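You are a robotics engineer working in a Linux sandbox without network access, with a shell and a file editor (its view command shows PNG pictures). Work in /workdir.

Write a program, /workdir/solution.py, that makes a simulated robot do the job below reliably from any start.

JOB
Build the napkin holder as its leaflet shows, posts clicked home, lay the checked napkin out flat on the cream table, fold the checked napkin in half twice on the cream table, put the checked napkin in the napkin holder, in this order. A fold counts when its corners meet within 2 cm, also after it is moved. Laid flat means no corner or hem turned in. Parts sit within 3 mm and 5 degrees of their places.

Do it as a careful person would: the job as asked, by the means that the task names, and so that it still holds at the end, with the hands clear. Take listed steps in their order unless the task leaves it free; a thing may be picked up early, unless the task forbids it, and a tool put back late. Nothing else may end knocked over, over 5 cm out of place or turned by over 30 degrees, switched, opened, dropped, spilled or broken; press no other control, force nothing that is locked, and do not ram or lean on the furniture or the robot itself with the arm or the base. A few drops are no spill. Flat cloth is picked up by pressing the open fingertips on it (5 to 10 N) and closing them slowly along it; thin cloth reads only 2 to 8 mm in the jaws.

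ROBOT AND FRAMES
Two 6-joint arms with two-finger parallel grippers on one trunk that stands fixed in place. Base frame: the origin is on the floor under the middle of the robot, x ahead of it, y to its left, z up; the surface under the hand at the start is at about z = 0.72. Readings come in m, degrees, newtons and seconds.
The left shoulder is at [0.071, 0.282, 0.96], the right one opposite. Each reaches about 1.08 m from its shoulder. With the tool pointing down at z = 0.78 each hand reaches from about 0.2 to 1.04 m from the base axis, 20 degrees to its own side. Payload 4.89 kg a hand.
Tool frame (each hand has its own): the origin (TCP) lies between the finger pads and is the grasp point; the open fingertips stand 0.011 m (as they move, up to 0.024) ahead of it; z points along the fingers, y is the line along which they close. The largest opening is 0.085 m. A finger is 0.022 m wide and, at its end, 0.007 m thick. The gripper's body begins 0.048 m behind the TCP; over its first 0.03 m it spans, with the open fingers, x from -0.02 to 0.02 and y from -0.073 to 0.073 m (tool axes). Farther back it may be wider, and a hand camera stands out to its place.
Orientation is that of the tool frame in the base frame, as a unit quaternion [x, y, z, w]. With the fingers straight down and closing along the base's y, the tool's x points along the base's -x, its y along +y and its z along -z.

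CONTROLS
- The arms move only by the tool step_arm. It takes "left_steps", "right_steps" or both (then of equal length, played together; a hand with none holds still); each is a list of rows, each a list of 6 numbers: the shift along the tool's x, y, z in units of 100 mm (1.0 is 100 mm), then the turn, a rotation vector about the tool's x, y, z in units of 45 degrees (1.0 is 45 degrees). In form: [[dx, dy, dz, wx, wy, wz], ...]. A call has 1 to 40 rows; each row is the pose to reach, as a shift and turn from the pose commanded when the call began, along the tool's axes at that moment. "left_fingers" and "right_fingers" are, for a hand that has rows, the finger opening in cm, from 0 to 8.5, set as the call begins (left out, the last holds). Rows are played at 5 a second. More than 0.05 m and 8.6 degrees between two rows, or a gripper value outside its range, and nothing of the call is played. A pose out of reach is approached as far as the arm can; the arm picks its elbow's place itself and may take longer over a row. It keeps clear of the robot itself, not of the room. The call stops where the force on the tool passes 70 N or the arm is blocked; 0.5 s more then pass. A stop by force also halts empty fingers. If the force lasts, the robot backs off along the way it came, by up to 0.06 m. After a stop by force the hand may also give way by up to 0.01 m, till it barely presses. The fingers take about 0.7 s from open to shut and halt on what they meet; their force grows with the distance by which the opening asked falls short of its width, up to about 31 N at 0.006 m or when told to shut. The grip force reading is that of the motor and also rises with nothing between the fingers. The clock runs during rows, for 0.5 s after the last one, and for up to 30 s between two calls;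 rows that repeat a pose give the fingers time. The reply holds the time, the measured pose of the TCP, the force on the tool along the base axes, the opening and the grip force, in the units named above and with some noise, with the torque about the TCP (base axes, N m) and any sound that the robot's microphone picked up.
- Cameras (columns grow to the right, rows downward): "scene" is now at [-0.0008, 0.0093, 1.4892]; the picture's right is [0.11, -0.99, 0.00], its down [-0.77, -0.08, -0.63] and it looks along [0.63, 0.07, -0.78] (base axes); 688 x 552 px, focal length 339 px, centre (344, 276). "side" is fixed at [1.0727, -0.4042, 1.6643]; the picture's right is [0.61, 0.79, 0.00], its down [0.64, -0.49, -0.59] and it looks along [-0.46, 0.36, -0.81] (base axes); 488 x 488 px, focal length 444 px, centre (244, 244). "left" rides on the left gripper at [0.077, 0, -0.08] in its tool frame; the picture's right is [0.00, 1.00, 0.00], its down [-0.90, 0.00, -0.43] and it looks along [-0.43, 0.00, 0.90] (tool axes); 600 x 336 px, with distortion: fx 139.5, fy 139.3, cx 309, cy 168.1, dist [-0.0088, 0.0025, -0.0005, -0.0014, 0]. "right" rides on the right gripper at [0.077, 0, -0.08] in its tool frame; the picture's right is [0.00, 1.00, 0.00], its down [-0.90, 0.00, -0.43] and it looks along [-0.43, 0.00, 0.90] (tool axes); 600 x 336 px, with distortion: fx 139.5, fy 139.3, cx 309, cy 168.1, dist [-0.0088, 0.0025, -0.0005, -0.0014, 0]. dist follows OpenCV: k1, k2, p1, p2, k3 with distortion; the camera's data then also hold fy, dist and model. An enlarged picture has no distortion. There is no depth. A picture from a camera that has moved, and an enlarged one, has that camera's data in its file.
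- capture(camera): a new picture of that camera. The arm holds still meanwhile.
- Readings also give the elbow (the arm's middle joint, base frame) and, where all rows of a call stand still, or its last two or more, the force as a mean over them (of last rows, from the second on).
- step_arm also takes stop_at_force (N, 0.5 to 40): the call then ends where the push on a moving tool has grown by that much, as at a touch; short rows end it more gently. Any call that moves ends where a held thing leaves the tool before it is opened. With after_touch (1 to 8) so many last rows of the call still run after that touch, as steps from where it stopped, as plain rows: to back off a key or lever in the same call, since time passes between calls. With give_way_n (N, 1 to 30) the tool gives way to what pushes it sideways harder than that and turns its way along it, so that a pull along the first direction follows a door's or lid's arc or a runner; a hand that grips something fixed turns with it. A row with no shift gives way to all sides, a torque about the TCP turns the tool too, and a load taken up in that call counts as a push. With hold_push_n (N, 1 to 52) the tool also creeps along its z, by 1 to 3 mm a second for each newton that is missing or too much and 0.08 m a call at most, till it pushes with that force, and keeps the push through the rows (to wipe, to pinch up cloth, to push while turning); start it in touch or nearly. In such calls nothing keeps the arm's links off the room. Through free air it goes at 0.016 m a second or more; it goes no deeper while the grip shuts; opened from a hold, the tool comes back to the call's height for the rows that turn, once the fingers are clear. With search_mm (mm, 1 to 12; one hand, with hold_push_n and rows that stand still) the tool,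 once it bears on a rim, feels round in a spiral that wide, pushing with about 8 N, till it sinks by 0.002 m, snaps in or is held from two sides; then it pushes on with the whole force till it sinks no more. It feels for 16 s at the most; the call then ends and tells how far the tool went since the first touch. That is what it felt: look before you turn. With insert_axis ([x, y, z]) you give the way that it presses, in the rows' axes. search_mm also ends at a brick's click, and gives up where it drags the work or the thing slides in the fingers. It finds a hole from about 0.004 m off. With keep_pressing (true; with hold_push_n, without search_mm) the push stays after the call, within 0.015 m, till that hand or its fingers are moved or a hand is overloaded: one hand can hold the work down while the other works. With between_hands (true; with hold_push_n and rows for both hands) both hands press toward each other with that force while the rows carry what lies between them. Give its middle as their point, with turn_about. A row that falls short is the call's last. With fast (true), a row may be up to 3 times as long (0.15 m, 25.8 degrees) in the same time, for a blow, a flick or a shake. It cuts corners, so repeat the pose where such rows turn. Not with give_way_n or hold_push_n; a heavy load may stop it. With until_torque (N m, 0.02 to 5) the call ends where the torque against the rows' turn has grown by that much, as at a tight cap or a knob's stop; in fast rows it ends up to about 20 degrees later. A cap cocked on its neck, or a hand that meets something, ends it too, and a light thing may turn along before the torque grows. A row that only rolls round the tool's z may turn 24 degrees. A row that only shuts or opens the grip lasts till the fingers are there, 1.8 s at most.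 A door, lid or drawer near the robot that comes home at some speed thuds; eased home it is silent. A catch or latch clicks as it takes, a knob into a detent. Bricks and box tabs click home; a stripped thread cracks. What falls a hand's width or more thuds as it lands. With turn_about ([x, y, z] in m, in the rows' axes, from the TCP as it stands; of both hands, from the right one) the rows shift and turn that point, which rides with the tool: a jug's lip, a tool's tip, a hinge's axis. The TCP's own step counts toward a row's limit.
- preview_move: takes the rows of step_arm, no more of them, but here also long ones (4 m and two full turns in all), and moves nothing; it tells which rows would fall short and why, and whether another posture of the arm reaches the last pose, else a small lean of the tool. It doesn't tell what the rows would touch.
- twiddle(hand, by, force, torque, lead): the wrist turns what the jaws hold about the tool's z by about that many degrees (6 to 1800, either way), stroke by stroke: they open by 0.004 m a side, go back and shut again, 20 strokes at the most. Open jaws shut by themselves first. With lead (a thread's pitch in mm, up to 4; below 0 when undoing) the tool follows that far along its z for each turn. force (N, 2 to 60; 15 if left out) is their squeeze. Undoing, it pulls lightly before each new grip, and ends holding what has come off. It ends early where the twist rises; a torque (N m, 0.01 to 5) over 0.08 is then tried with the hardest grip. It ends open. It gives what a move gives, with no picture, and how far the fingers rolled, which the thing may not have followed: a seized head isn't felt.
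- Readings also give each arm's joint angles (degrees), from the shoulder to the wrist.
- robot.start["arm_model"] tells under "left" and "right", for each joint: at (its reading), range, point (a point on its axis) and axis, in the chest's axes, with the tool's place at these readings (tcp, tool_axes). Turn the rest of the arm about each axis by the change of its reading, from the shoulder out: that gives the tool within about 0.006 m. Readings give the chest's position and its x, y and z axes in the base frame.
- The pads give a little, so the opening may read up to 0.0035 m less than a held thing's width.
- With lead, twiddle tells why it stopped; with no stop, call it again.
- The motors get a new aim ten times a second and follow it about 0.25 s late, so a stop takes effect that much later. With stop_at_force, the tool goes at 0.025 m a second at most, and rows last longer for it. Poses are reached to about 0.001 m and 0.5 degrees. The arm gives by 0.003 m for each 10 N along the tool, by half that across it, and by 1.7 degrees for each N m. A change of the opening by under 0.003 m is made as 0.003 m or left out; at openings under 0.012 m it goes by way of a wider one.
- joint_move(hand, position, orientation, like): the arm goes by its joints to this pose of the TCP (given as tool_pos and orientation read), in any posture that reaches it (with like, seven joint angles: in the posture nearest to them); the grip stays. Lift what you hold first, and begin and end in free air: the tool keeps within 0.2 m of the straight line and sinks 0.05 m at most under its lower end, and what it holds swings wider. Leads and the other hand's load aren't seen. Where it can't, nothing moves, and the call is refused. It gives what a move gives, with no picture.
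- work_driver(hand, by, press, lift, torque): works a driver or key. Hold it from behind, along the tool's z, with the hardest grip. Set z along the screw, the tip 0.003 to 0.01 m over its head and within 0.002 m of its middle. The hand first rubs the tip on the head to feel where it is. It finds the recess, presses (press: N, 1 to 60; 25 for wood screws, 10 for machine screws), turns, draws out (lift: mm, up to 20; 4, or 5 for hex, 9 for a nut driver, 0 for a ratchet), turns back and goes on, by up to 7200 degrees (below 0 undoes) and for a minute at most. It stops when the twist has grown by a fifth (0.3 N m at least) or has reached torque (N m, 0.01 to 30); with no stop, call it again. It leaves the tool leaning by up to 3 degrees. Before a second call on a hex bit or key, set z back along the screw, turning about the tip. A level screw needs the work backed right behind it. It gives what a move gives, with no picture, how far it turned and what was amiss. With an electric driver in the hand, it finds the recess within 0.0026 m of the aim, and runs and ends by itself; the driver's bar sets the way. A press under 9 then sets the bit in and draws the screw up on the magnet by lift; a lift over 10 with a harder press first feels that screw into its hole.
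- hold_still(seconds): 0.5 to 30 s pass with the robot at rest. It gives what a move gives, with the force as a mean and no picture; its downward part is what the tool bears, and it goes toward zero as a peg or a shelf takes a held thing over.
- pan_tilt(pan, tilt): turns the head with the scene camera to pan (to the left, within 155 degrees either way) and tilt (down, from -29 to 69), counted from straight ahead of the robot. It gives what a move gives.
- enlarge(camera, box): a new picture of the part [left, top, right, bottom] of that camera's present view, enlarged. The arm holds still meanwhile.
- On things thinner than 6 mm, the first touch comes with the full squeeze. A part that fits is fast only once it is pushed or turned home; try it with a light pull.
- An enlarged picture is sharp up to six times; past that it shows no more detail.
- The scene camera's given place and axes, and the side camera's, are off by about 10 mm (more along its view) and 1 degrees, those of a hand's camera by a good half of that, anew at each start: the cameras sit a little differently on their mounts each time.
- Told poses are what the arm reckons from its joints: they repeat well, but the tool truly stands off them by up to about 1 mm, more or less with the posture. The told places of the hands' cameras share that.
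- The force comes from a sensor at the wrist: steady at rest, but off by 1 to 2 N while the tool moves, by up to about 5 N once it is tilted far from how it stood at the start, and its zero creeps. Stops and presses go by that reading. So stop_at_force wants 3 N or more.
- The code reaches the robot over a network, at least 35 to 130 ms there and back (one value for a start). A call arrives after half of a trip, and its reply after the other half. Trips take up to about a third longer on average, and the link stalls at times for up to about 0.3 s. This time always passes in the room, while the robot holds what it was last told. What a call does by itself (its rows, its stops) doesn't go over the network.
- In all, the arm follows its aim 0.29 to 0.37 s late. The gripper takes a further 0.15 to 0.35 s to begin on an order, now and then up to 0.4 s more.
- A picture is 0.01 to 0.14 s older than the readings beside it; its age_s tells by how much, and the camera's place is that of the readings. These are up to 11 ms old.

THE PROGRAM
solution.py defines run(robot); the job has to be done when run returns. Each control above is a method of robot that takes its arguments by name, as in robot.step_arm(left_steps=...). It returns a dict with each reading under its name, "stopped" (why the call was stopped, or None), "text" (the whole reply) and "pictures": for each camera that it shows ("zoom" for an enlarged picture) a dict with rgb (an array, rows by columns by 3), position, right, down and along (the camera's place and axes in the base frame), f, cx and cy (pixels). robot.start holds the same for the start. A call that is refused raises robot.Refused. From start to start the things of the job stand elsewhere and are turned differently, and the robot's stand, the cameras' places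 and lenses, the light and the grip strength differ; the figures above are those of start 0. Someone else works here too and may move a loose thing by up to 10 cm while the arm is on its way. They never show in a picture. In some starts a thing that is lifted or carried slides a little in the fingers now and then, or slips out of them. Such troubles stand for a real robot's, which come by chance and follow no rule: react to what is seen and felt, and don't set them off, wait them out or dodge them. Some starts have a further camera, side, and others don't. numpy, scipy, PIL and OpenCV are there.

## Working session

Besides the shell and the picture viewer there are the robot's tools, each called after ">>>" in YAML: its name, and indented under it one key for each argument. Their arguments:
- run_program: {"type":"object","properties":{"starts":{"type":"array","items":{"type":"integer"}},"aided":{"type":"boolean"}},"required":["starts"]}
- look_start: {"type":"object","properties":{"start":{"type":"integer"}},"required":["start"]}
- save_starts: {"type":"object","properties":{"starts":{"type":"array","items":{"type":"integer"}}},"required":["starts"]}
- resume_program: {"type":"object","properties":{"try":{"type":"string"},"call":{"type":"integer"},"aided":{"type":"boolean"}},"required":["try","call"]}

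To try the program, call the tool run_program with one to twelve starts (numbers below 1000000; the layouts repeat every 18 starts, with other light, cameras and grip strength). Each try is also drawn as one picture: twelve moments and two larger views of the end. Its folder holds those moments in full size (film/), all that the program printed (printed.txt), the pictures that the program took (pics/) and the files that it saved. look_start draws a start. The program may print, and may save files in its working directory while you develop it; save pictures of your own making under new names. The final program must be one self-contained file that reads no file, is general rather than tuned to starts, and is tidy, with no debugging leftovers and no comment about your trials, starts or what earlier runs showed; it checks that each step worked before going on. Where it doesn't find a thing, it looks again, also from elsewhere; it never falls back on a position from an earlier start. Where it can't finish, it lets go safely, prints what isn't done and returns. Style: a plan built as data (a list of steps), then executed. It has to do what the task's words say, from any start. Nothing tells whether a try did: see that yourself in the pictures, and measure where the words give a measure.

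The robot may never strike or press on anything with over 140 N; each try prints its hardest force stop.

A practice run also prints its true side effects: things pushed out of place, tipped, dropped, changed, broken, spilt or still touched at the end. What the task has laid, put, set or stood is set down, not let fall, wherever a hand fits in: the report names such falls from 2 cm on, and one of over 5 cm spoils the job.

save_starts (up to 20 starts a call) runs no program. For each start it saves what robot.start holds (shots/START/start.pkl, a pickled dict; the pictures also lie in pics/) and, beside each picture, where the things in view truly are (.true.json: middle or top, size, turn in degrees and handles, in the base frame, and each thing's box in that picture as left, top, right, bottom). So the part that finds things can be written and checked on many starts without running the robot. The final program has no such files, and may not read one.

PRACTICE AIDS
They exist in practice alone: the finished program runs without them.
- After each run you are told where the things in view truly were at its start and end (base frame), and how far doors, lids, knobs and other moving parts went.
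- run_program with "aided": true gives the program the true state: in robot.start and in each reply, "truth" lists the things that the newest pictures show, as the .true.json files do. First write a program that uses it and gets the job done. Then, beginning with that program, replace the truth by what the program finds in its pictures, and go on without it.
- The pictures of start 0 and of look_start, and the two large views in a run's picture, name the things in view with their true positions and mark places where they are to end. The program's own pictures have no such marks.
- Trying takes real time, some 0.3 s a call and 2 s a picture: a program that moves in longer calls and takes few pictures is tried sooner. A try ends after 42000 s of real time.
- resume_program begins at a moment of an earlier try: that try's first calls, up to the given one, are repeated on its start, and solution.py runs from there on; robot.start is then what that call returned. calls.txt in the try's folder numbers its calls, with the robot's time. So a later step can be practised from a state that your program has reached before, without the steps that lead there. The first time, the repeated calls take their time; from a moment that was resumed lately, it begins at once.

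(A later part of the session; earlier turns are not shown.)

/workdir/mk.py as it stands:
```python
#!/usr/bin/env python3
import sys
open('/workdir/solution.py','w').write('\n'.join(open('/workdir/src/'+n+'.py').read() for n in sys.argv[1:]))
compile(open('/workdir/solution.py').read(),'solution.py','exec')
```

```bash
cd /workdir && cat mkdev.sh && wc -l src/*.py && cat src/fold.py
```

```text
./mk.py core eye fit find outline bench build hands room flat fold dev main
   290 src/bench.py
   513 src/build.py
    74 src/cl0.py
    52 src/cl1.py
   542 src/cloth.py
   243 src/core.py
    50 src/d1.py
   138 src/dev.py
    82 src/dev0.py
    21 src/e1.py
    24 src/e10.py
    18 src/e11.py
    19 src/e12.py
    40 src/e13.py
    37 src/e14.py
    27 src/e15.py
    42 src/e16.py
    38 src/e17.py
    42 src/e18.py
    31 src/e19.py
    16 src/e2.py
    48 src/e20.py
    16 src/e21.py
    79 src/e22.py
     5 src/e23.py
    59 src/e24.py
    98 src/e25.py
   102 src/e26.py
    12 src/e27.py
    80 src/e28.py
     8 src/e29.py
    26 src/e3.py
    17 src/e4.py
    19 src/e5.py
    14 src/e6.py
    36 src/e7.py
    35 src/e8.py
    17 src/e9.py
    72 src/eye.py
    92 src/face.py
   158 src/find.py
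   156 src/fit.py
   347 src/flat.py
   257 src/fold.py
   331 src/hands.py
    14 src/m1.py
    14 src/m2.py
    65 src/main.py
   128 src/outline.py
    75 src/page.py
    78 src/room.py
    34 src/rs.py
  4831 total


# ---------------------------------------------------------------- folding the napkin

FIRM, HALF, GATHER = 14, 0.156, 0.08
# Stops as (way from the middle of the folded napkin's place, height, share of the lean).
LANDING = ((-0.17, 0.18, 0), (-0.16, 0.142, 0), (-0.065, 0.103, 0), (0.018, 0.027, 0.57), (0.048, 0.008, 1))
LEAVING = ((0.088, 0.024, 0.85), (0.09, 0.12, 0.3))
Fold = collections.namedtuple("Fold", "cost holds tools spin way centre lean")


def line_pinches(bench, ends, acrosses, gaps=(0.012,)):
    """The ways for both hands to pinch at the two ends of a line with those gaps between them, as (cost, holds, tools)."""
    pairs = either_hand(*(Hold(end, across, STILL, GATHER) for end, across in zip(ends, acrosses)))
    return list({cost: (cost, holds, tools) for holds in pairs for gap in gaps for cost, tools in takes(bench, holds, gap)}.values())


def swinging(bench, tools, place, spin, height, spread=0.0):
    """The stops that carry the hanging napkin to that place and turn it on the way."""
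    start = held_line(tools)[0]
    for share in np.linspace(0, 1, 2 + int(abs(spin) / 25))[:-1]:
        yield swung(bench, tools, start + share * (at_height(place, TABLE) - start) + UP * height, share * spin, spread=spread)


def fold_course(bench, plan, tools, spread=0.0):
    """The stops that hang the halves up, those that draw them onto the table, the front one underneath, and those
    that take the open fingers off them."""
    def along(path):
        return (swung(bench, tools, plan.centre + plan.way * s + UP * z, plan.spin, plan.way, plan.lean * leaned, spread)
                for s, z, leaned in path)

    return swinging(bench, tools, plan.centre + plan.way * LANDING[0][0], plan.spin, 0.18, spread), along(LANDING), along(LEAVING)


def best_fold(bench, starts, width, sequel):
    """The cheapest fold that the arms can do, or None. `starts` holds (cost, holds, tools, front); `sequel` tells the cost
    of the next step for a napkin that was drawn that way onto that place."""
    blocks, plans, known, best = bench.blocks(), [], {}, None
    for angle, x, y in itertools.product(range(0, 360, 30), (0, -0.04, -0.08, 0.05), (0, -0.05, 0.06, 0.12)):
        way, centre = direction(angle), bench.spot + vec(x, y, 0)
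        if clearance(bench, rim_of(centre - way * 0.035, way, HALF + 0.08, width), blocks[1:]) > 0.01:
            for (cost, holds, tools, front), lean in itertools.product(starts, (35, 20)):
                spin = wrap(angle - heading(front))
                if abs(spin) < 115:
                    cost += 2 * norm(centre - bench.spot) + abs(spin) / 200 + abs(wrap(angle, 90)) / 200 + (35 - lean) / 20
                    plans.append(Fold(cost, holds, tools, spin, way, centre, lean))
    for plan in sorted(plans, key=lambda plan: plan.cost):
        if best is not None and plan.cost > best.cost - 0.1:
            break
        key = id(plan.centre)
        if plan.cost + known.get(key, 0) < (best.cost if best else np.inf) and passes(
                bench, plan.tools, itertools.chain(*fold_course(bench, plan, plan.tools)), blocks):
            if key not in known:
                known[key] = sequel(plan.centre, plan.way)
            if plan.cost + known[key] < (best.cost if best else np.inf):
                best = plan._replace(cost=plan.cost + known[key])
    return best


def first_fold(bench, napkin):
    """The plan for the first fold. A corner that curls up could get tucked in if its half landed underneath."""
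    starts, curls = [], [max(0, gap - 0.002) for gap, _, _ in napkin.gaps()[:4]]
    for k in range(2):
        a, b, c, d = np.roll(napkin.corners, -k, 0)
        ends = np.array([a + b, d + c]) / 2
        inward = unit(ends[1] - ends[0]) * 0.03
        front = np.cross(UP, inward) * np.sign(np.cross(UP, inward) @ (b - a))
        risks = max(curls[k + 1], curls[k + 2]), max(curls[k], curls[k - 1])
        for cost, holds, tools in line_pinches(bench, ends + (inward, -inward), (unit(b - a), unit(c - d)), (0.012, 0.07)):
            starts += [(0.5 * cost + 60 * risk, holds, tools, front * sense) for risk, sense in zip(risks, (1, -1))]

    def sequel(centre, way):
        pinches = line_pinches(bench, centre + np.outer((1, -1), way) * (HALF / 2 - 0.015), [np.cross(UP, way)] * 2)
        return 2 * max(0.05, min((cost for cost, _, _ in pinches), default=np.inf) - 0.7)

    return best_fold(bench, starts, SIDE, sequel)


def second_fold(bench, napkin):
    middle, long, short = napkin.box()
    ends = np.array([np.mean([napkin.edge(middle + short * k, long * sense) for k in (-0.3, 0.3)], axis=0) for sense in (1, -1)])
    edges = np.array([napkin.edge(ends.mean(0), short * sense) for sense in (1, -1)])
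    inward, across = unit(edges[1] - edges[0]) * 0.012, unit(ends[0] - ends[1])
    starts = [(0.7 * cost, holds, tools, np.cross(UP, inward) * sense)
              for cost, holds, tools in line_pinches(bench, edges + (inward, -inward), (across, across)) for sense in (1, -1)]

    def sequel(centre, way):
        plan = best_stowing(bench, centre + way * HALF / 2, way)
        return np.inf if plan is None else plan.cost

    return best_fold(bench, starts, SIDE / 2, sequel)


def last_fold(bench, napkin):
    """Where the middle of the quartered napkin's newest fold would lie if it lay flat, and the way in which it faces."""
    middle, long, short = napkin.box()
    front = unit(min((long, -long, short, -short), key=lambda side: unit(side) @ bench.hems[-1]))
    return max(napkin.edge(middle, front), napkin.edge(middle, -front) + front * SIDE / 2, key=lambda edge: edge @ front), front


def stripe_offset(view, point, across, along):
    """How far from the point, along `across`, the clearest white stripe lies, or None; it is looked at over the stretch `along`."""
    offsets = np.arange(-0.024, 0.0245, 0.001)
    places = point + np.outer(offsets, across)[:, None] + np.outer(np.linspace(0, 1, 15), along)
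    profile = ndimage.gaussian_filter1d(np.median(view.sample(view.project(places), view.logs[..., 0]), axis=1), 1.5)
    ridge = profile[7:-7] - np.maximum(profile[:-14], profile[14:])
    weights = np.maximum(ridge - ridge.max() / 2, 0)
    return float(offsets[7:-7] @ weights / weights.sum()) if ridge.max() > 0.12 else None


def centred(bench, napkin, hand, tool, hold):
    """The tool pose moved along its closing line, so that the stripe along the napkin's middle lies midway between the fingers."""
    inward = unit(napkin.middle - hold.point)
    offset = stripe_offset(bench.eyes[hand].look(area(hold.point, 0.06, 0)), hold.point, hold.across, inward * 0.025)
    note('centred', hand, offset)
    if offset is None:
        raise Trouble("the napkin's middle stripe does not show where it should")
    return shifted(tool, hold.across * offset)


def take_fold(bench, napkin, plan):
    """Pinch all the napkin's layers as the plan says; tells the ways in which its open sides will face once it is turned."""
    if plan is None:
        raise Spoilt("the napkin does not lie as it should, or not within reach")
    tools, holds, hems = plan.tools, plan.holds, bench.hems
    if not hems and variant('bite1', (0.08, 0.06)) == 0.06:
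        holds = {hand: hold._replace(bite=0.06) for hand, hold in holds.items()}
        tools = {hand: shifted(tool, tool[:3, 2] * (tip_reach(0.08) - tip_reach(0.06))) for hand, tool in tools.items()}
    dbg_plan('fold', tools)
    note('plan', round(plan.cost, 2), 'spin', round(plan.spin), 'way', round(heading(plan.way)))
    hover(bench, tools, holds)
    check_unmoved(bench, next(iter(tools)), napkin)
    if len(tools) == 2:
        tools = {hand: centred(bench, napkin, hand, tool, holds[hand]) for hand, tool in tools.items()}
    # Coming down on a slant, the fingertips lay the edge of the first fold over outward.
    caught = pinch(bench, tools, holds, FIRM if hems else PUSH, -hems[0] * 0.012 if len(hems) == 1 else STILL)
    dbg_even(bench, napkin, holds)
    dbg_hands(bench, 'shut', list(tools))
    if not caught or hems and min(map(bench.rig.opening, tools)) < TWO_LAYERS:
        iron_out(bench, list(tools), napkin.middle)
        raise Trouble("the fingers did not catch all the layers")
    bench.hems = []
    return [turn(UP, plan.spin) @ hem for hem in hems]


def fold(bench, napkin, plan, stretch):
    """Pinch up the middle line, so that the halves hang together, and draw them onto the table."""
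    hems, tools = take_fold(bench, napkin, plan), present(bench, HANDS)
    carry(bench, [next(fold_course(bench, plan, tools)[0])], 0.12)
    lifting, landing, leaving = map(list, fold_course(bench, plan, tools, draw_taut(bench, stretch)))
    dbg_hands(bench, 'hang', HANDS[:1 + len(hems)])
    bench.napkin, bench.trail = plan.centre, -plan.way
    carry(bench, lifting[1:] + landing, 0.1)
    dbg_hands(bench, 'down', HANDS[:1])
    release(bench, 0.022, leaving)
    bench.hems = hems + [-plan.way]
    lift_off(bench, HANDS)
    return see_napkin(bench)


def halved(bench, napkin):
    return len(bench.hems) == 1 and napkin.measures(SIDE, SIDE / 2, OVER)


def quartered(bench, napkin):
    return len(bench.hems) == 2 and napkin.measures(SIDE / 2, SIDE / 2, OVER)


OVER = 0.04


def fold_once(bench):
    napkin = last_seen(bench)
    bench.seen = fold(bench, napkin, first_fold(bench, napkin) if napkin.flat else None, 0.01)
    if not halved(bench, bench.seen):
        raise Spoilt("the halves do not meet")


def fold_again(bench):
    """Where the hands cannot work on the halved napkin side by side, it is first turned to lie lengthwise."""
    napkin = last_seen(bench)
    plan = second_fold(bench, napkin) if halved(bench, napkin) else None
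    if halved(bench, napkin) and (plan is None or plan.cost > 1.3):
        turn_napkin(bench, napkin, bench.spot, -wrap(heading(napkin.box()[1]), 180))
        napkin = see_napkin(bench)
        plan = second_fold(bench, napkin) if halved(bench, napkin) else None
    bench.seen = fold(bench, napkin, plan, 0.004)
    if not quartered(bench, bench.seen):
        raise Spoilt("the quarters do not meet")


# ---------------------------------------------------------------- putting it away

# Stops as (way from the holder's middle, height, lean).
OVER_WALL = ((-0.165, 0.205, 0), (-0.165, 0.158, 0), (-0.1, 0.145, 10), (-0.04, 0.105, 20))
INTO_HOLDER = ((0.01, 0.06, 20), (0.044, 0.032, 15), (0.06, 0.022, 6))
Stowing = collections.namedtuple("Stowing", "cost holds tools spin way")


def stow_course(bench, plan, tools):
    """The stops that hang the folded napkin up and draw it over the holder's side, which bends its end back."""
    middle = at_height(bench.holder[:3, 3], TABLE)
    yield swung(bench, tools, held_line(tools)[0] + UP * 0.07, 0)
    yield from swinging(bench, tools, middle + plan.way * OVER_WALL[0][0], plan.spin, OVER_WALL[0][1])
    for along, z, lean in OVER_WALL + INTO_HOLDER:
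        yield swung(bench, tools, middle + plan.way * along + UP * z, plan.spin, plan.way, lean)


def best_stowing(bench, edge, front):
    """The cheapest way to take the napkin at that place of its last fold, which faces `front`, into the holder."""
    plans, hold, blocks = [], Hold(edge - front * 0.014, front, -front * 0.029, 0.058), bench.blocks()
    for hand, k in itertools.product(HANDS, range(4)):
        way = direction(heading(bench.holder[:3, 0]) + 90 * k)
        # Other things may lie close behind the holder and to its right.
        spin, crowded = wrap(heading(way) - heading(front)), max(0, way[1], -way[0])
        for cost, tool in contacts(bench, hand, hold)[:4]:
            # The outer finger has to reach down to the table while the inner one stands on the cloth.
            tool = touching(apply(tool, UP * tip_reach(hold.bite)), leaning(front, 3) @ tool[:3, :3], hold.bite)
            plans.append(Stowing(cost + abs(spin) / 400 + crowded, {hand: hold}, {hand: tool}, spin, way))
    return next((plan for plan in sorted(plans, key=lambda plan: plan.cost)
                 if passes(bench, plan.tools, stow_course(bench, plan, dragged(plan.tools, plan.holds)), blocks)), None)


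def stowed(bench, napkin):
    return quartered(bench, napkin) and on_holder(bench, napkin.rim, -0.015).all()


def press_flat(bench, napkin):
    """Lay the newest fold over outward, so that it does not stand up."""
    edge, front = last_fold(bench, napkin)
    for tools, share in shared_out(bench, [Hold(edge - front * 0.028, np.cross(UP, front), STILL, 0.03)]):
        dbg_plan('crease', tools)
        hover(bench, raised(tools, 0, -front * 0.03), share)
        press_on(bench, tools, PUSH, front * 0.03)
        move_hands(bench, [raised(present(bench, tools), 0.08)], 0.12)
        lift_off(bench, tools)
    return see_napkin(bench)


def put_away(bench):
    """Take the napkin by its last fold, where all its layers buckle up together, and lay it in the holder."""
    napkin = last_seen(bench)
    check_holder(bench)
    plan = best_stowing(bench, *last_fold(bench, napkin)) if quartered(bench, napkin) else None
    hems, hands = take_fold(bench, napkin, plan), list(plan.tools)
    stops = list(stow_course(bench, plan, present(bench, hands)))
    carry(bench, stops[:-len(INTO_HOLDER)], 0.1)
    dbg_hands(bench, 'hang', hands)
    bench.napkin = at_height(bench.holder[:3, 3], TABLE)
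    carry(bench, stops[-len(INTO_HOLDER):], 0.025, stop_at_force=15)
    dbg_hands(bench, 'in', hands)
    release(bench, 0.025, [raised(present(bench, hands), height) for height in (0.04, 0.12)])
    bench.hems = hems
    lift_off(bench, hands)
    if not stowed(bench, press_flat(bench, see_napkin(bench))):
        raise Spoilt("the napkin does not lie neatly in the holder")
    dbg_again()
```

```bash
cd /workdir && cat src/hands.py && cat src/dev.py && cat src/main.py
```

```text
# ---------------------------------------------------------------- hands on cloth

PUSH, STILL = 6, np.zeros(3)
NARROW, IRON, WIDE, TWO_LAYERS = 0.014, 0.07, 0.084, 0.00225
# Two fingertips, `bite` apart along `across`, stand about `point`; the hand moves by `drag` while they work.
# A `single` hold is to take only the uppermost of several layers.
Hold = collections.namedtuple("Hold", "point across drag bite single", defaults=(False,))


def look_down(bench, middle, distance, half=None):
    """A picture from as straight above the place as either hand's camera can get."""
    options, blocks = [], bench.blocks()
    for hand, yaw, lean in itertools.product(HANDS, (0, 90, -90, 170, -170), range(0, 60, 10)):
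        root = bench.rig.arms[hand].root
        axes = turn(direction(heading(middle - root) - 90), lean) @ facing(yaw)
        tool = bench.eyes[hand].aim(middle, distance, axes, 0.07)
        if bench.room(hand, tool, 0.085, blocks) > 0.02:
            options.append((lean + abs(yaw) / 40 + 3 * norm(middle - root), hand, tool))
    if not options:
        raise Trouble("no camera gets over that place")
    _, hand, tool = min(options, key=lambda option: option[0])
    bench.take_over(hand)
    bench.travel(hand, tool, fingers=0.085)
    return bench.eyes[hand].look(None if half is None else area(middle, half, 0))


def on_holder(bench, points, margin=0.0):
    return np.abs(apply(np.linalg.inv(bench.holder), points)[..., :2]).max(-1) < SLAB.half[0] + margin


def ground(bench, point):
    """The point on what bears the cloth there: the holder's plate or the table."""
    return at_height(point, PLATE_TOP if on_holder(bench, point) else TABLE)


def see_napkin(bench):
    """The napkin's outline; where it is not all in view, the camera follows it or searches."""
    places = [bench.spot + LEFT * y for y in (0, 0.3, -0.3, -0.6)]
    middle = places[1] if bench.napkin is None else bench.napkin
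    distance, half = (0.42, 0.15) if len(bench.hems) == 2 else (0.46, 0.255)

    def allowed(points):
        hidden = (points[..., 0] > bench.back + 0.01) & (points[..., 1] < bench.back_end - 0.03)
        return (inside(bench.table, points) > -0.02) & ~hidden

    for _ in range(7):
        view = look_down(bench, middle, distance, half)
        napkin, whole = trace(view, ground(bench, middle), allowed)
        dbg_cloth(bench, view, napkin, whole)
        if whole and norm(napkin.middle - middle) < 0.12:
            bench.napkin = at_height(napkin.middle, TABLE)
            return napkin
        if napkin is None and not places:
            break
        middle = places.pop(0) if napkin is None else at_height(napkin.middle, TABLE)
        distance = min(distance + 0.04, 0.56)
        half = 0.55 * distance
    raise Trouble("the napkin does not show")


def last_seen(bench):
    napkin, bench.seen = bench.seen or see_napkin(bench), None
    return napkin


def leaning(way, degrees):
    """The turn that swings the fingertips back against that way."""
    return turn(direction(heading(way) + 90), degrees)


def fingertips(bench, hand):
    return apply(bench.rig.tool(hand), UP * tip_reach(bench.rig.opening(hand)))


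def present(bench, hands):
    return {hand: bench.rig.tool(hand) for hand in hands}


def raised(tools, height, aside=STILL):
    return {hand: shifted(tool, UP * height + aside) for hand, tool in tools.items()}


def dragged(tools, holds):
    return {hand: shifted(tool, holds[hand].drag) for hand, tool in tools.items()}


def reaching(bench, hand, point, axes, most=60):
    """Like touching, with the tool swung out of these axes as little as the arm needs, by `most` degrees at most."""
    arm, tools = bench.rig.arms[hand], []
    pivot = direction(heading(point - arm.root) - 90)
    for swing in (swing for swing in (0, 10, -10, 20, -20, 30, 40, 50, 60) if swing <= most):
        tools.append(touching(point, turn(pivot, swing) @ axes))
        if arm.margin(tools[-1]) > 10:
            return tools[-1]
    return max(tools, key=arm.margin)


def contacts(bench, hand, hold):
    """The poses, cheapest first with their cost, that put both fingertips down for that hold."""
    found, arm, blocks = [], bench.rig.arms[hand], bench.blocks()[1:]
    for side, tilt in itertools.product((90, -90), (0, 8, -8, 15, -15, 28, -28, 40, -40)):
        axes = facing(heading(hold.across) + side, tilt)
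        tool = touching(ground(bench, hold.point - axes[:, 0] * 0.011 * np.sign(tilt)), axes, hold.bite)
        room = min(bench.room(hand, shifted(tool, shift + UP * 0.005), max(hold.bite, 0.06), blocks)
                   for shift in (STILL, UP * 0.1, hold.drag * 1.3, hold.drag + UP * 0.1)[:4 if hold.drag.any() else 2])
        if room > 0.002:
            found.append((abs(tilt) / 20 + (arm.yaw(tool) / 250) ** 2 + max(0, 12 - arm.margin(tool)) / 8 + 20 * max(0, 0.02 - room), tool))
    return sorted(found, key=lambda contact: contact[0])


def takes(bench, holds, gap=0.012):
    """The cheapest ways, as (cost, tools), in which one hand or both can take their holds and stay that far apart."""
    found = {}
    choices = itertools.product(*(contacts(bench, hand, hold)[:14] for hand, hold in holds.items()))
    for cost, choice in sorted(((sum(cost for cost, _ in choice), choice) for choice in choices), key=lambda item: item[0]):
        tools = {hand: tool for hand, (_, tool) in zip(holds, choice)}
        sides = tuple(tool[:3, 1] @ holds[hand].across > 0 for hand, tool in tools.items())
        if sides not in found and (len(tools) == 1 or min(apart(bench, tools), apart(bench, dragged(tools, holds))) > gap):
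            found[sides] = cost, tools
    return list(found.values())


def either_hand(first, second):
    """The ways to share two holds between the hands without crossing the arms much."""
    return [dict(zip(HANDS, pair)) for pair in ((first, second), (second, first)) if unit(pair[0].point - pair[1].point)[1] > -0.28]


def shared_out(bench, holds):
    """Deals the holds out in turns, to both hands at once where they stay well apart, as (tools, holds)."""
    while holds:
        first, holds = holds[0], holds[1:]
        shares = [{hand: first} for hand in HANDS] + [pair for hold in holds for pair in either_hand(first, hold)]
        turns = [(cost + (len(share) == 1) * (0.8 + 0.5 * all(tool[2, 3] > TABLE + 0.2 for tool in present(bench, share).values())),
                  tools, share) for share in shares for cost, tools in takes(bench, share, 0.05)[:1]]
        if turns:
            _, tools, share = min(turns, key=lambda option: option[0])
            holds = [hold for hold in holds if not any(hold is taken for taken in share.values())]
            yield tools, share


def passes(bench, start, stops, blocks):
    """Can the hands go on from the start through the stops, each a pose by hand, without winding a wrist round?"""
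    arms, legs = bench.rig.arms, []
    for stop in stops:
        for hand, tool in stop.items():
            if arms[hand].margin(tool) < 6 or abs(arms[hand].yaw(tool) - arms[hand].yaw(start[hand])) > 100:
                return False
            if bench.room(hand, tool, 0.02, blocks[1:] if apply(tool, UP * TIP)[2] < TABLE + 0.02 else blocks) < 0.001:
                return False
            legs.append((hand, start[hand], tool))
        if len(stop) == 2 and apart(bench, stop) < 0.004:
            return False
        start = stop
    return all(bench.room(hand, arms[hand].line(begin, end)[0](0.5), 0.02, blocks[1:]) > 0 for hand, begin, end in legs)


def held_line(tools):
    """The middle, on the table, between the shut fingertips, and the way from there to those of the first hand."""
    tips = [at_height(apply(tool, UP * TIP), TABLE) for tool in tools.values()]
    return (tips[0] + tips[-1]) / 2, (tips[0] - tips[-1]) / 2


def swung(bench, tools, place, spin, way=AHEAD, lean=0.0, spread=0.0, slack=20):
    """The hands moved as one to that place: turned about the vertical by `spin`, leaned, and each by `spread` farther
    from the other. Where an arm needs it, its hand swings out of that lean by up to `slack`."""
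    half = held_line(tools)[1]
    half = turn(UP, spin) @ (half + unit(half) * spread)
    return {hand: reaching(bench, hand, place + half * SIDES[hand], leaning(way, lean) @ turn(UP, spin) @ tool[:3, :3], slack)
            for hand, tool in tools.items()}


def move_hands(bench, stops, speed, **options):
    """Move through the stops, each a tool pose by hand."""
    return bench.rig.follow({hand: [stop[hand] for stop in stops] for hand in stops[0]}, speed=speed, **options)


def glide(bench, stops, speed, **options):
    """Move through the stops and make sure that the hands arrive."""
    reply = move_hands(bench, stops, speed, **options)
    if reply["stopped"] or any(norm(bench.rig.place(hand) - tool[:3, 3]) > 0.01 for hand, tool in stops[-1].items()):
        raise Trouble(f"the hands did not get there: {reply['stopped']}")


def hover(bench, tools, holds):
    """Bring one hand or both to 0.1 m over these poses; two hands come in together, each from its own side."""
    rig, blocks, above = bench.rig, bench.blocks(), raised(tools, 0.1)
    if len(tools) == 1:
        hand, = tools
        bench.take_over(hand)
        return bench.travel(hand, above[hand], fingers=holds[hand].bite)
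    for hand in sorted(HANDS, key=lambda hand: SIDES[hand] * rig.place(hand)[1]):
        aside = (shifted(above[hand], (LEFT * SIDES[hand] + UP / 3) * y) for y in (0.12, 0.08, 0.04))
        bench.travel(hand, next((tool for tool in aside if bench.room(hand, tool, 0.06, blocks) > 0.005), above[hand]),
                     fingers=holds[hand].bite)
    glide(bench, [above], 0.15)


def check_unmoved(bench, hand, napkin):
    """Make sure, from close by, that the napkin still lies as it was seen."""
    view, rim = bench.eyes[hand].look(napkin.rim), napkin.rim[::5]
    rim = rim[np.linalg.norm(rim - fingertips(bench, hand), axis=1) < 0.22]
    inward = np.array([unit(napkin.middle - point) for point in rim])
    within, beyond = blueness(view, rim + inward * 0.018), blueness(view, rim - inward * 0.022)
    wrong = np.sum(within < 0.1) + np.sum(beyond > 0.35)
    note('unmoved', wrong, np.isfinite(within).sum())
    if wrong > 0.25 * np.isfinite(within).sum() + 2:
        raise Trouble("the napkin is no longer where it was")


def press_on(bench, tools, push, slant=STILL):
    """Lower the fingertips to these poses, moving by `slant` as they come down, till they press on the cloth."""
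    glide(bench, [raised(tools, 0.025, -slant)], 0.12)
    move_hands(bench, [raised(tools, 0.002)], 0.025, stop_at_force=6)
    bench.rig.stay(list(tools), 4, hold_push_n=push)


def holding(bench, hand):
    return 0.0002 < bench.rig.opening(hand) < 0.018


def pinch(bench, tools, holds, push, slant=STILL):
    """Pinch the cloth up; tells whether all these hands have caught it."""
    rig = bench.rig
    press_on(bench, tools, push, slant)
    longest, bench.pinches = max(norm(hold.drag) for hold in holds.values()), sorted({*bench.pinches, *tools})
    if move_hands(bench, [dragged(present(bench, tools), holds)], max(longest / 4, 0.001),
                  rest=1 if longest else 4, fingers=0.008, hold_push_n=push)["stopped"]:
        raise Trouble("the fingers met something hard while they shut")
    # The fingers shut tight only once they no longer bear hard on the table; where the cloth has halted them, they start anew.
    rig.follow({hand: [shifted(rig.tool(hand), UP * 0.00065 * max(rig.force(hand)[2] - 1.5, push - 2))] for hand in tools},
               rest=4, fingers=0)
    for openings in ((0,), (0.006, 0)):
        weak = [hand for hand in tools if rig.state[hand + "_gripper_force"] < 14]
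        for opening in openings if weak else ():
            note('weak', [(rig.opening(hand), rig.state[hand + '_gripper_force']) for hand in weak])
            rig.stay(weak, 4, fingers=opening)
    note('pinch', [(rig.opening(hand), rig.state[hand + '_gripper_force']) for hand in tools])
    return all(holding(bench, hand) for hand in tools)


def ironing(tool, middle):
    """How a hand moves while it opens, so that the finger nearer to the napkin's middle stays where it is."""
    across = unit(at_height(tool[:3, 1], 0))
    return across * np.clip(2 * across @ unit(apply(tool, UP * TIP) - middle), -1, 1) * (IRON / 2 + 0.002)


def withdrawn(tools):
    return {hand: shifted(tool, UP * 0.05 - tool[:3, 2] * 0.03) for hand, tool in tools.items()}


def iron_out(bench, hands, middle):
    """Open these pinches on the table, so that the fingers smooth the gathered cloth away from its middle where there is room."""
    blocks, ends = bench.blocks()[1:], {}
    bench.rig.stay(hands, 5, hold_push_n=PUSH)
    for hand, tool in present(bench, hands).items():
        end = shifted(tool, ironing(tool, middle))
        ends[hand] = end if bench.room(hand, end, IRON, blocks) > 0 else tool
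    longest = max(norm(end[:3, 3] - bench.rig.place(hand)) for hand, end in ends.items())
    move_hands(bench, [ends], max(0.005, longest / 2), rest=2, fingers=IRON, hold_push_n=PUSH)
    bench.pinches = [hand for hand in bench.pinches if hand not in hands]
    move_hands(bench, [raised(present(bench, hands), 0.015), withdrawn(present(bench, hands))], 0.12)


def release(bench, opening, stops):
    """Open the fingers and draw them off the cloth through the stops."""
    bench.rig.stay(bench.pinches, 4, fingers=opening)
    bench.pinches = []
    move_hands(bench, stops, 0.1)


def carry(bench, stops, speed, **options):
    """Move the cloth through the stops."""
    glide(bench, stops, speed, **options)
    if not all(holding(bench, hand) for hand in stops[0]):
        raise Trouble("the cloth has slipped from the fingers")


def draw_taut(bench, most):
    """Move the hands apart, each by `most` at most, till the cloth pulls; tells how far each is to stay out."""
    before = held_line(present(bench, HANDS))[1]
    bench.rig.follow({hand: [shifted(bench.rig.tool(hand), unit(before) * side * most)] for hand, side in SIDES.items()},
                     speed=0.025, stop_at_force=3)
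    after = held_line(present(bench, HANDS))[1]
    note('span', round(2 * norm(before), 3), round(2 * norm(after), 3))
    return max(0.0, norm(after) - norm(before) - 0.003)


def lift_off(bench, hands):
    """Raise the hands well clear, so that no cloth stays caught on a finger; arms that lie close together draw apart."""
    rig, blocks, ends = bench.rig, bench.blocks(), {}
    close = apart(bench, present(bench, HANDS)) < 0.08
    for hand in HANDS if close else hands:
        home, rise = unit(at_height(rig.arms[hand].root - rig.place(hand), 0)), max(0, TABLE + 0.24 - rig.place(hand)[2])
        options = [shifted(rig.tool(hand), UP * rise + home * back + LEFT * SIDES[hand] * 0.08 * close)
                   for back in (0.06 * close, 0.1, 0.18, 0, -0.05)]
        ends[hand] = max(options, key=lambda tool: min(bench.room(hand, tool, WIDE, blocks), 0.01))
    move_hands(bench, [ends], 0.15)


def draw_back(bench, hands):
    for hand in hands:
        if bench.rig.place(hand)[2] < TABLE + 0.1:
            move_hands(bench, [withdrawn(present(bench, [hand]))], 0.1)
    if hands:
        lift_off(bench, hands)
    for hand in hands:
        bench.park(hand)


def lay_down(bench, hands):
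    """Let the cloth that hangs from these hands sink onto the free spot."""
    tools = present(bench, hands)
    middle, half = held_line(tools)
    height = max(0.25, max(fingertips(bench, hand)[2] for hand in hands) - TABLE)
    bench.napkin, bench.trail = bench.spot, None
    for place in (middle + UP * height, bench.spot + UP * height, bench.spot + UP * 0.03):
        move_hands(bench, [{hand: reaching(bench, hand, place + half * SIDES[hand], facing(bench.rig.arms[hand].yaw(tool)))
                            for hand, tool in tools.items()}], 0.15)


def free_hands(bench):
    """Lay down whatever cloth the hands still hold, let go and draw the hands back."""
    laden = [hand for hand in bench.pinches if holding(bench, hand)]
    if any(fingertips(bench, hand)[2] > TABLE + 0.06 for hand in laden):
        draw_back(bench, [hand for hand in HANDS if hand not in laden])
        lay_down(bench, laden)
    if bench.pinches:
        release(bench, 0.035, [raised(present(bench, bench.pinches), 0.05)])
    draw_back(bench, HANDS)
import os, time, pickle
np.set_printoptions(precision=4, suppress=True, linewidth=150)
START = int(os.getcwd().split('start')[-1].split('_')[0]) if 'start' in os.getcwd() else -1
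T0 = time.time()
_call = Rig.call
def _logged(self, name, **k):
    r = _call(self, name, **k)
    self.n = getattr(self, 'n', 0) + 1
    extra = [l for l in r['text'].split('\n') if not l.startswith(('t:', 'left_', 'right_', 'chest', 'head', 'left j', 'right j')) and 'times; it has' not in l]
    with open('log.txt', 'a') as f:
        f.write(f"#{self.n} t={self.state['t']} real={time.time()-T0:.0f} {name} " + str({a: (len(b) if a.endswith('_steps') else b) for a, b in k.items()}) + ''.join(
            f" | {h[0]} {self.state[h+'_tool_pos']} F{self.state[h+'_ft_force']} o={self.state[h+'_opening']} g={self.state[h+'_gripper_force']}" for h in HANDS if h + '_steps' in k) + ' ' + ' / '.join(extra) + '\n')
    return r
Rig.call = _logged
def note(*a):
    with open('log.txt', 'a') as f:
        print('   >>', *a, file=f)
def truth(rig, name):
    return [t for t in rig.state.get('truth', []) if t['name'] == name]
def snap(rig, cam, p, rad, tag):
    "dev picture about world point p"
    if cam in HANDS:
        c = dict(f=139.5, cx=309, cy=168); d = apply(np.linalg.inv(rig.tool(cam)), p) - vec(.077, 0, -.08)
        v = vec(d[1], d @ vec(-.903, 0, -.43), d @ vec(-.43, 0, .903)); W, H = 600, 336
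    else:
        if not hasattr(rig, 'sc') or rig.sc[0] != rig.state['head pan, tilt']:
            rig.sc = rig.state['head pan, tilt'], rig.call('capture', camera='scene')['pictures']['scene']
        c = rig.sc[1]; d = p - c['position']; v = vec(d @ c['right'], d @ c['down'], d @ c['along']); H, W = c['rgb'].shape[:2]
    u = c['cx'] + c['f'] * v[0] / v[2]; w = c['cy'] + c['f'] * v[1] / v[2]; r = c['f'] * rad / v[2]
    rx = min(r * W / H, W / 2); r = min(r, H / 2); u = np.clip(u, rx, W - rx); w = np.clip(w, r, H - r)
    pic = rig.call('enlarge', camera=cam, box=[int(u - rx), int(w - r), int(u + rx), int(w + r)])['pictures']['zoom']
    cv2.imwrite(f's{rig.n:03d}_{tag}.png', pic['rgb'][:, :, ::-1])
    return pic
def dbg(view, tag, *things):
    global DBG
    DBG = globals().get('DBG', 0) + 1
    k = 2 if tag == 'stock' else 1
    im = cv2.resize(view.rgb, None, fx=k, fy=k, interpolation=cv2.INTER_CUBIC)
    for shape, frame in things:
        for p in visible_edges(view, shape, frame, [t for t in things if t[0] is not shape])[1]:
            cv2.circle(im, (int((p[0] * k + (k - 1) / 2) * 8), int((p[1] * k + (k - 1) / 2) * 8)), 5, (0, 255, 0), -1, cv2.LINE_AA, 3)
    cv2.imwrite(f'd{DBG:03d}_{tag}.jpg', im[:, :, ::-1])
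    pickle.dump((dict(rgb=view.rgb, told=view.told, frame=view.frame, f=view.f, centre=view.centre, white=view.white, fingers=[(s.boxes, f) for s, f in view.fingers]), [(s.boxes, f) for s, f in things]), open(f'd{DBG:03d}_{tag}.pkl', 'wb'))
    note('pic', DBG, tag)
LAST = {}
def _px(napkin, p):
    c = napkin.plan.cells(p); return int((napkin.plan.count - c[1]) * 2), int((napkin.plan.count - c[0]) * 2)
def dbg_cloth(bench, view, napkin, whole):
    global DBG
    DBG = globals().get('DBG', 0) + 1
    t = truth(bench.rig, 'checked napkin'); t = t[0] if t else None
    pickle.dump((dict(rgb=view.rgb, told=view.told, frame=view.frame, f=view.f, centre=view.centre, white=view.white, fingers=[(s.boxes, f) for s, f in view.fingers]), []), open(f'd{DBG:03d}_cloth.pkl', 'wb'))
    pickle.dump(dict(truth=t, table=bench.table, holder=bench.holder, spot=bench.spot, trail=bench.trail, back=(bench.back, bench.back_end), middle=None if napkin is None else napkin.middle, call=bench.rig.n, fitted=list(bench.fitted), eyes={h: (e.mount, e.trim, e.white, e.lens.f, e.lens.centre) for h, e in bench.eyes.items()}, more={k: v for k, v in vars(bench).items() if k not in ('rig', 'eyes', 'fitted', 'loose', 'load', 'rounds', 'seen')}), open(f'd{DBG:03d}_state.pk', 'wb'))
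    if napkin is None:
        cv2.imwrite(f'c{DBG:03d}.jpg', view.rgb[:, :, ::-1]); return note('pic', DBG, 'no napkin')
    im = np.nan_to_num(napkin.plan.draw(view, view.rgb.astype(np.float32)))[::-1, ::-1, ::-1].astype(np.uint8)
    im = cv2.resize(im, None, fx=2, fy=2, interpolation=cv2.INTER_CUBIC)
    for p in napkin.rim[::3]: cv2.circle(im, _px(napkin, p), 1, (0, 255, 255), -1)
    sq = napkin.share > 0.6
    if sq: cv2.polylines(im, [np.array([_px(napkin, p) for p in napkin.corners])], True, (0, 160, 0), 1)
    for k, p in enumerate(t['own_corners'] if t else []): cv2.circle(im, _px(napkin, np.array(p)), 5, (0, 0, 255), 2); cv2.putText(im, str(k), _px(napkin, np.array(p) + (0.01, 0, 0)), 0, 0.6, (0, 0, 255), 2)
    _, a, b = napkin.box()
    text = f"#{bench.rig.n} a={napkin.share:.3f} box={norm(a):.3f}x{norm(b):.3f}" + (f" gap={max(g[0] for g in napkin.gaps()):.3f}" if sq else '') + (f" open={t['lies_open']} top={t['top_z']}" if t else '')
    u, v = _px(napkin, napkin.middle); u, v = np.clip(u, 270, 630), np.clip(v, 270, 630)
    LAST.update(im=im, napkin=napkin, name=f'c{DBG:03d}.jpg', crop=(slice(v - 270, v + 270), slice(u - 270, u + 270)))
    cv2.putText(im, text, (u - 268, v + 262), 0, 0.48, (0, 0, 0), 3); cv2.putText(im, text, (u - 268, v + 262), 0, 0.48, (255, 255, 255), 1)
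    cv2.imwrite(LAST['name'], im[LAST['crop']])
    c = np.array(t['own_corners']) if t else None
    note('cloth', DBG, text, '' if whole else 'CUT', '' if t is None else f"d={[round(1000 * norm(c[i] - c[j])) for i, j in ((0, 1), (1, 2), (2, 3), (3, 0), (0, 2), (1, 3))]} z={(1000 * (c[:, 2] - TABLE)).round().astype(int).tolist()}")
def dbg_plan(tag, tools):
    for hand, T in tools.items():
        p = apply(T, UP * 0.02); y = T[:3, 1] * (0.008 if tag == 'sweep' else 0.028)
        if LAST and LAST['napkin'] is not None:
            cv2.line(LAST['im'], _px(LAST['napkin'], p - y), _px(LAST['napkin'], p + y), (255, 0, 255) if hand == 'left' else (0, 255, 0), 3)
            cv2.imwrite(LAST['name'], LAST['im'][LAST['crop']])
    note(tag, [(h[0], T[:2, 3].round(3).tolist(), round(swing_and_yaw(T[:3, :3])[1]), round(np.degrees(np.arccos(min(1, -T[2, 2]))))) for h, T in tools.items()])
def dbg_map(free):
    cv2.imwrite('map.png', cv2.resize(free[::-1, ::-1].astype(np.uint8) * 255, None, fx=2, fy=2, interpolation=cv2.INTER_NEAREST))
def dbg_hands(bench, tag, hands, box=(195, 90, 425, 280)):
    if not DETAIL: return
    for h in hands:
        pic = bench.rig.call('enlarge', camera=h, box=list(box))['pictures']['zoom']
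        cv2.imwrite(f's{bench.rig.n:03d}{h[0]}_{tag}.jpg', pic['rgb'][:, 60:-60, ::-1])
        t = truth(bench.rig, 'checked napkin')
        if t:
            c = np.array(t[0]['own_corners']); k = apply(np.linalg.inv(bench.rig.tool(h)), c) * 1000
            note(tag, 'o', bench.rig.opening(h), ((c - (0, 0, TABLE)) * 1000).round().astype(int).tolist(), 'd', [round(1000 * norm(c[i] - c[j])) for i, j in ((0, 1), (1, 2), (2, 3), (3, 0), (0, 2), (1, 3))], 'tool', k[np.linalg.norm(k, axis=1) < 50].round().astype(int).tolist())
DETAIL = True
def dbg_cap():
    if time.time() - T0 > CAP: raise TimeUp()
class TimeUp(Exception): pass

CAP = 5400
def dbg_hang(bench):
    if not DETAIL: return
    rig = bench.rig; p = (rig.place('left') + rig.place('right')) / 2 - UP * 0.17
    if 'side' in rig.robot.start['pictures']:
        c = rig.robot.start['pictures']['side']; d = p - c['position']; v = vec(d @ c['right'], d @ c['down'], d @ c['along'])
        r = c['f'] * 0.3 / v[2]; u, w = (np.clip(c[k] + c['f'] * v[i] / v[2], r, 488 - r) for i, k in enumerate(('cx', 'cy')))
        pic = rig.call('enlarge', camera='side', box=[int(u - r), int(w - r), int(u + r), int(w + r)])['pictures']['zoom']
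        cv2.imwrite(f's{rig.n:03d}s_hang.jpg', pic['rgb'][:, :, ::-1])
    try: snap(rig, 'scene', p, 0.25, 'hang')
    except Exception as e: note('snap', e)
RNG = np.random.default_rng(START + 1)
def variant(name, options):
    choice = options[RNG.integers(len(options))]
    note('variant', name, choice)
    return choice
def dbg_round(plan):
    dbg_plan('round', plan.tools)
    grasp, L = plan.grasp, plan.landing
    note('plan', {CONE: 'cone', TRIANGLE: 'tri', SQUARE: 'sq'}[grasp.shape], round(plan.cost, 2), round(grasp.cost, 2), '', 'scrape' * L.scraped, ''.join('d' if norm(h.drag) else 'b' for h in grasp.holds.values()), 'push', 6, 'spin', round(plan.spin), 'way', round(heading(L.way)), 'run', round(L.run - grasp.shape.length / 2, 2), L.centre[:2])
AGAIN = True
def dbg_again():
    note('FINISHED', round(time.time() - T0))
    if AGAIN and time.time() - T0 < CAP - 900: raise Spoilt('once more')
def dbg_even(bench, napkin, holds):
    if not DETAIL or len(holds) < 2: return
    out = []
    for h, hold in holds.items():
        view = bench.eyes[h].look(area(hold.point, 0.1, 0)); p = at_height(fingertips(bench, h), TABLE + 0.003); inw = unit(at_height(napkin.middle - p, 0))
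        d = [stripe_offset(view, p + hold.across * s * (CHECK - hold.bite / 2), hold.across * s, inw * 0.012) for s in (1, -1)]
        out.append([None if x is None else round(1000 * x, 1) for x in d])
    note('even', out, 'across', hold.across[:2].round(2))
def dbg_parallax(bench, napkin):
    if not DETAIL: return
    global DBG
    for y in (0.2, -0.2):
        m = at_height(napkin.middle, TABLE); look_down(bench, m + LEFT * y, 0.42)
        h = min(HANDS, key=lambda h: norm(bench.rig.place(h) - m - LEFT * y)); view = bench.eyes[h].look(area(m, 0.22, 0)); DBG += 1
        pickle.dump((dict(rgb=view.rgb, told=view.told, frame=view.frame, f=view.f, centre=view.centre, white=view.white, fingers=[(s.boxes, f) for s, f in view.fingers]), []), open(f'd{DBG:03d}_par.pkl', 'wb'))

def _safe(f):
    def g(*a, **k):
        try: return f(*a, **k)
        except Exception as e: note('DEBUGFAIL', f.__name__, repr(e)[:150])
    return g
dbg_even, dbg_parallax, dbg, dbg_cloth, dbg_plan, dbg_hands, dbg_hang, dbg_round, dbg_map = map(_safe, (dbg_even, dbg_parallax, dbg, dbg_cloth, dbg_plan, dbg_hands, dbg_hang, dbg_round, dbg_map))


# ---------------------------------------------------------------- the plan

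Step = collections.namedtuple("Step", "name action arguments recovery attempts")


def recover_napkin(bench):
    bench.seen = None
    free_hands(bench)


LAY_FLAT = Step("lay the napkin out flat", lay_flat, (), recover_napkin, 2)
PLAN = [
    Step("find the base and its parts", get_bearings, (), None, 3),
    Step("click the far left post home", fit_part, (("post", 0),), sort_out_parts, 6),
    Step("click the far right post home", fit_part, (("post", 3),), sort_out_parts, 6),
    Step("click the near left post home", fit_part, (("post", 1),), sort_out_parts, 6),
    Step("click the near right post home", fit_part, (("post", 2),), sort_out_parts, 6),
    Step("slide the left slat in", fit_part, (LEFT_SLAT,), sort_out_parts, 6),
    Step("slide the right slat in", fit_part, (RIGHT_SLAT,), sort_out_parts, 6),
    Step("slide the near slat in", fit_part, (NEAR_SLAT,), sort_out_parts, 6),
    Step("slide the far slat in", fit_part, (FAR_SLAT,), sort_out_parts, 6),
    Step("make room for the napkin", make_room, (), None, 3),
    LAY_FLAT,
    Step("fold the napkin in half", fold_once, (), recover_napkin, 10),
    Step("fold the napkin in half again", fold_again, (), recover_napkin, 10),
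    Step("put the napkin in the holder", put_away, (), recover_napkin, 8),
    Step("take the hands away", draw_back, (HANDS,), None, 2),
]


def work_through(bench, mishaps):
    """Carry the plan out, with new attempts where a step fails; tells the steps that are not done."""
    failures, index, recovery = collections.Counter(), 0, None
    while index < len(PLAN):
        step = PLAN[index]
        try:
            if recovery is not None:
                recovery(bench)
            note('STEP', step.name, round(time.time() - T0))
            step.action(bench, *step.arguments)
            index, recovery = index + 1, None
        except mishaps as trouble:
            print(f"{step.name}: {trouble}")
            note('TROUBLE', trouble)
            failures[step.name] += 1
            index, recovery = PLAN.index(LAY_FLAT) if isinstance(trouble, Spoilt) else index, step.recovery
            if failures[step.name] >= step.attempts:
                break
    return PLAN[index:]


def run(robot):
    bench, mishaps = Bench(robot), (Trouble, robot.Refused)
    try:
        undone = work_through(bench, mishaps)
    except TimeUp:
        return print('TIME UP')
    for let_go_of in (put_back, free_hands) if undone else ():
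        try:
            let_go_of(bench)
        except mishaps as trouble:
            print(f"letting go: {trouble}")
    print("Not done: " + "; ".join(step.name for step in undone) if undone else "Done.")
```

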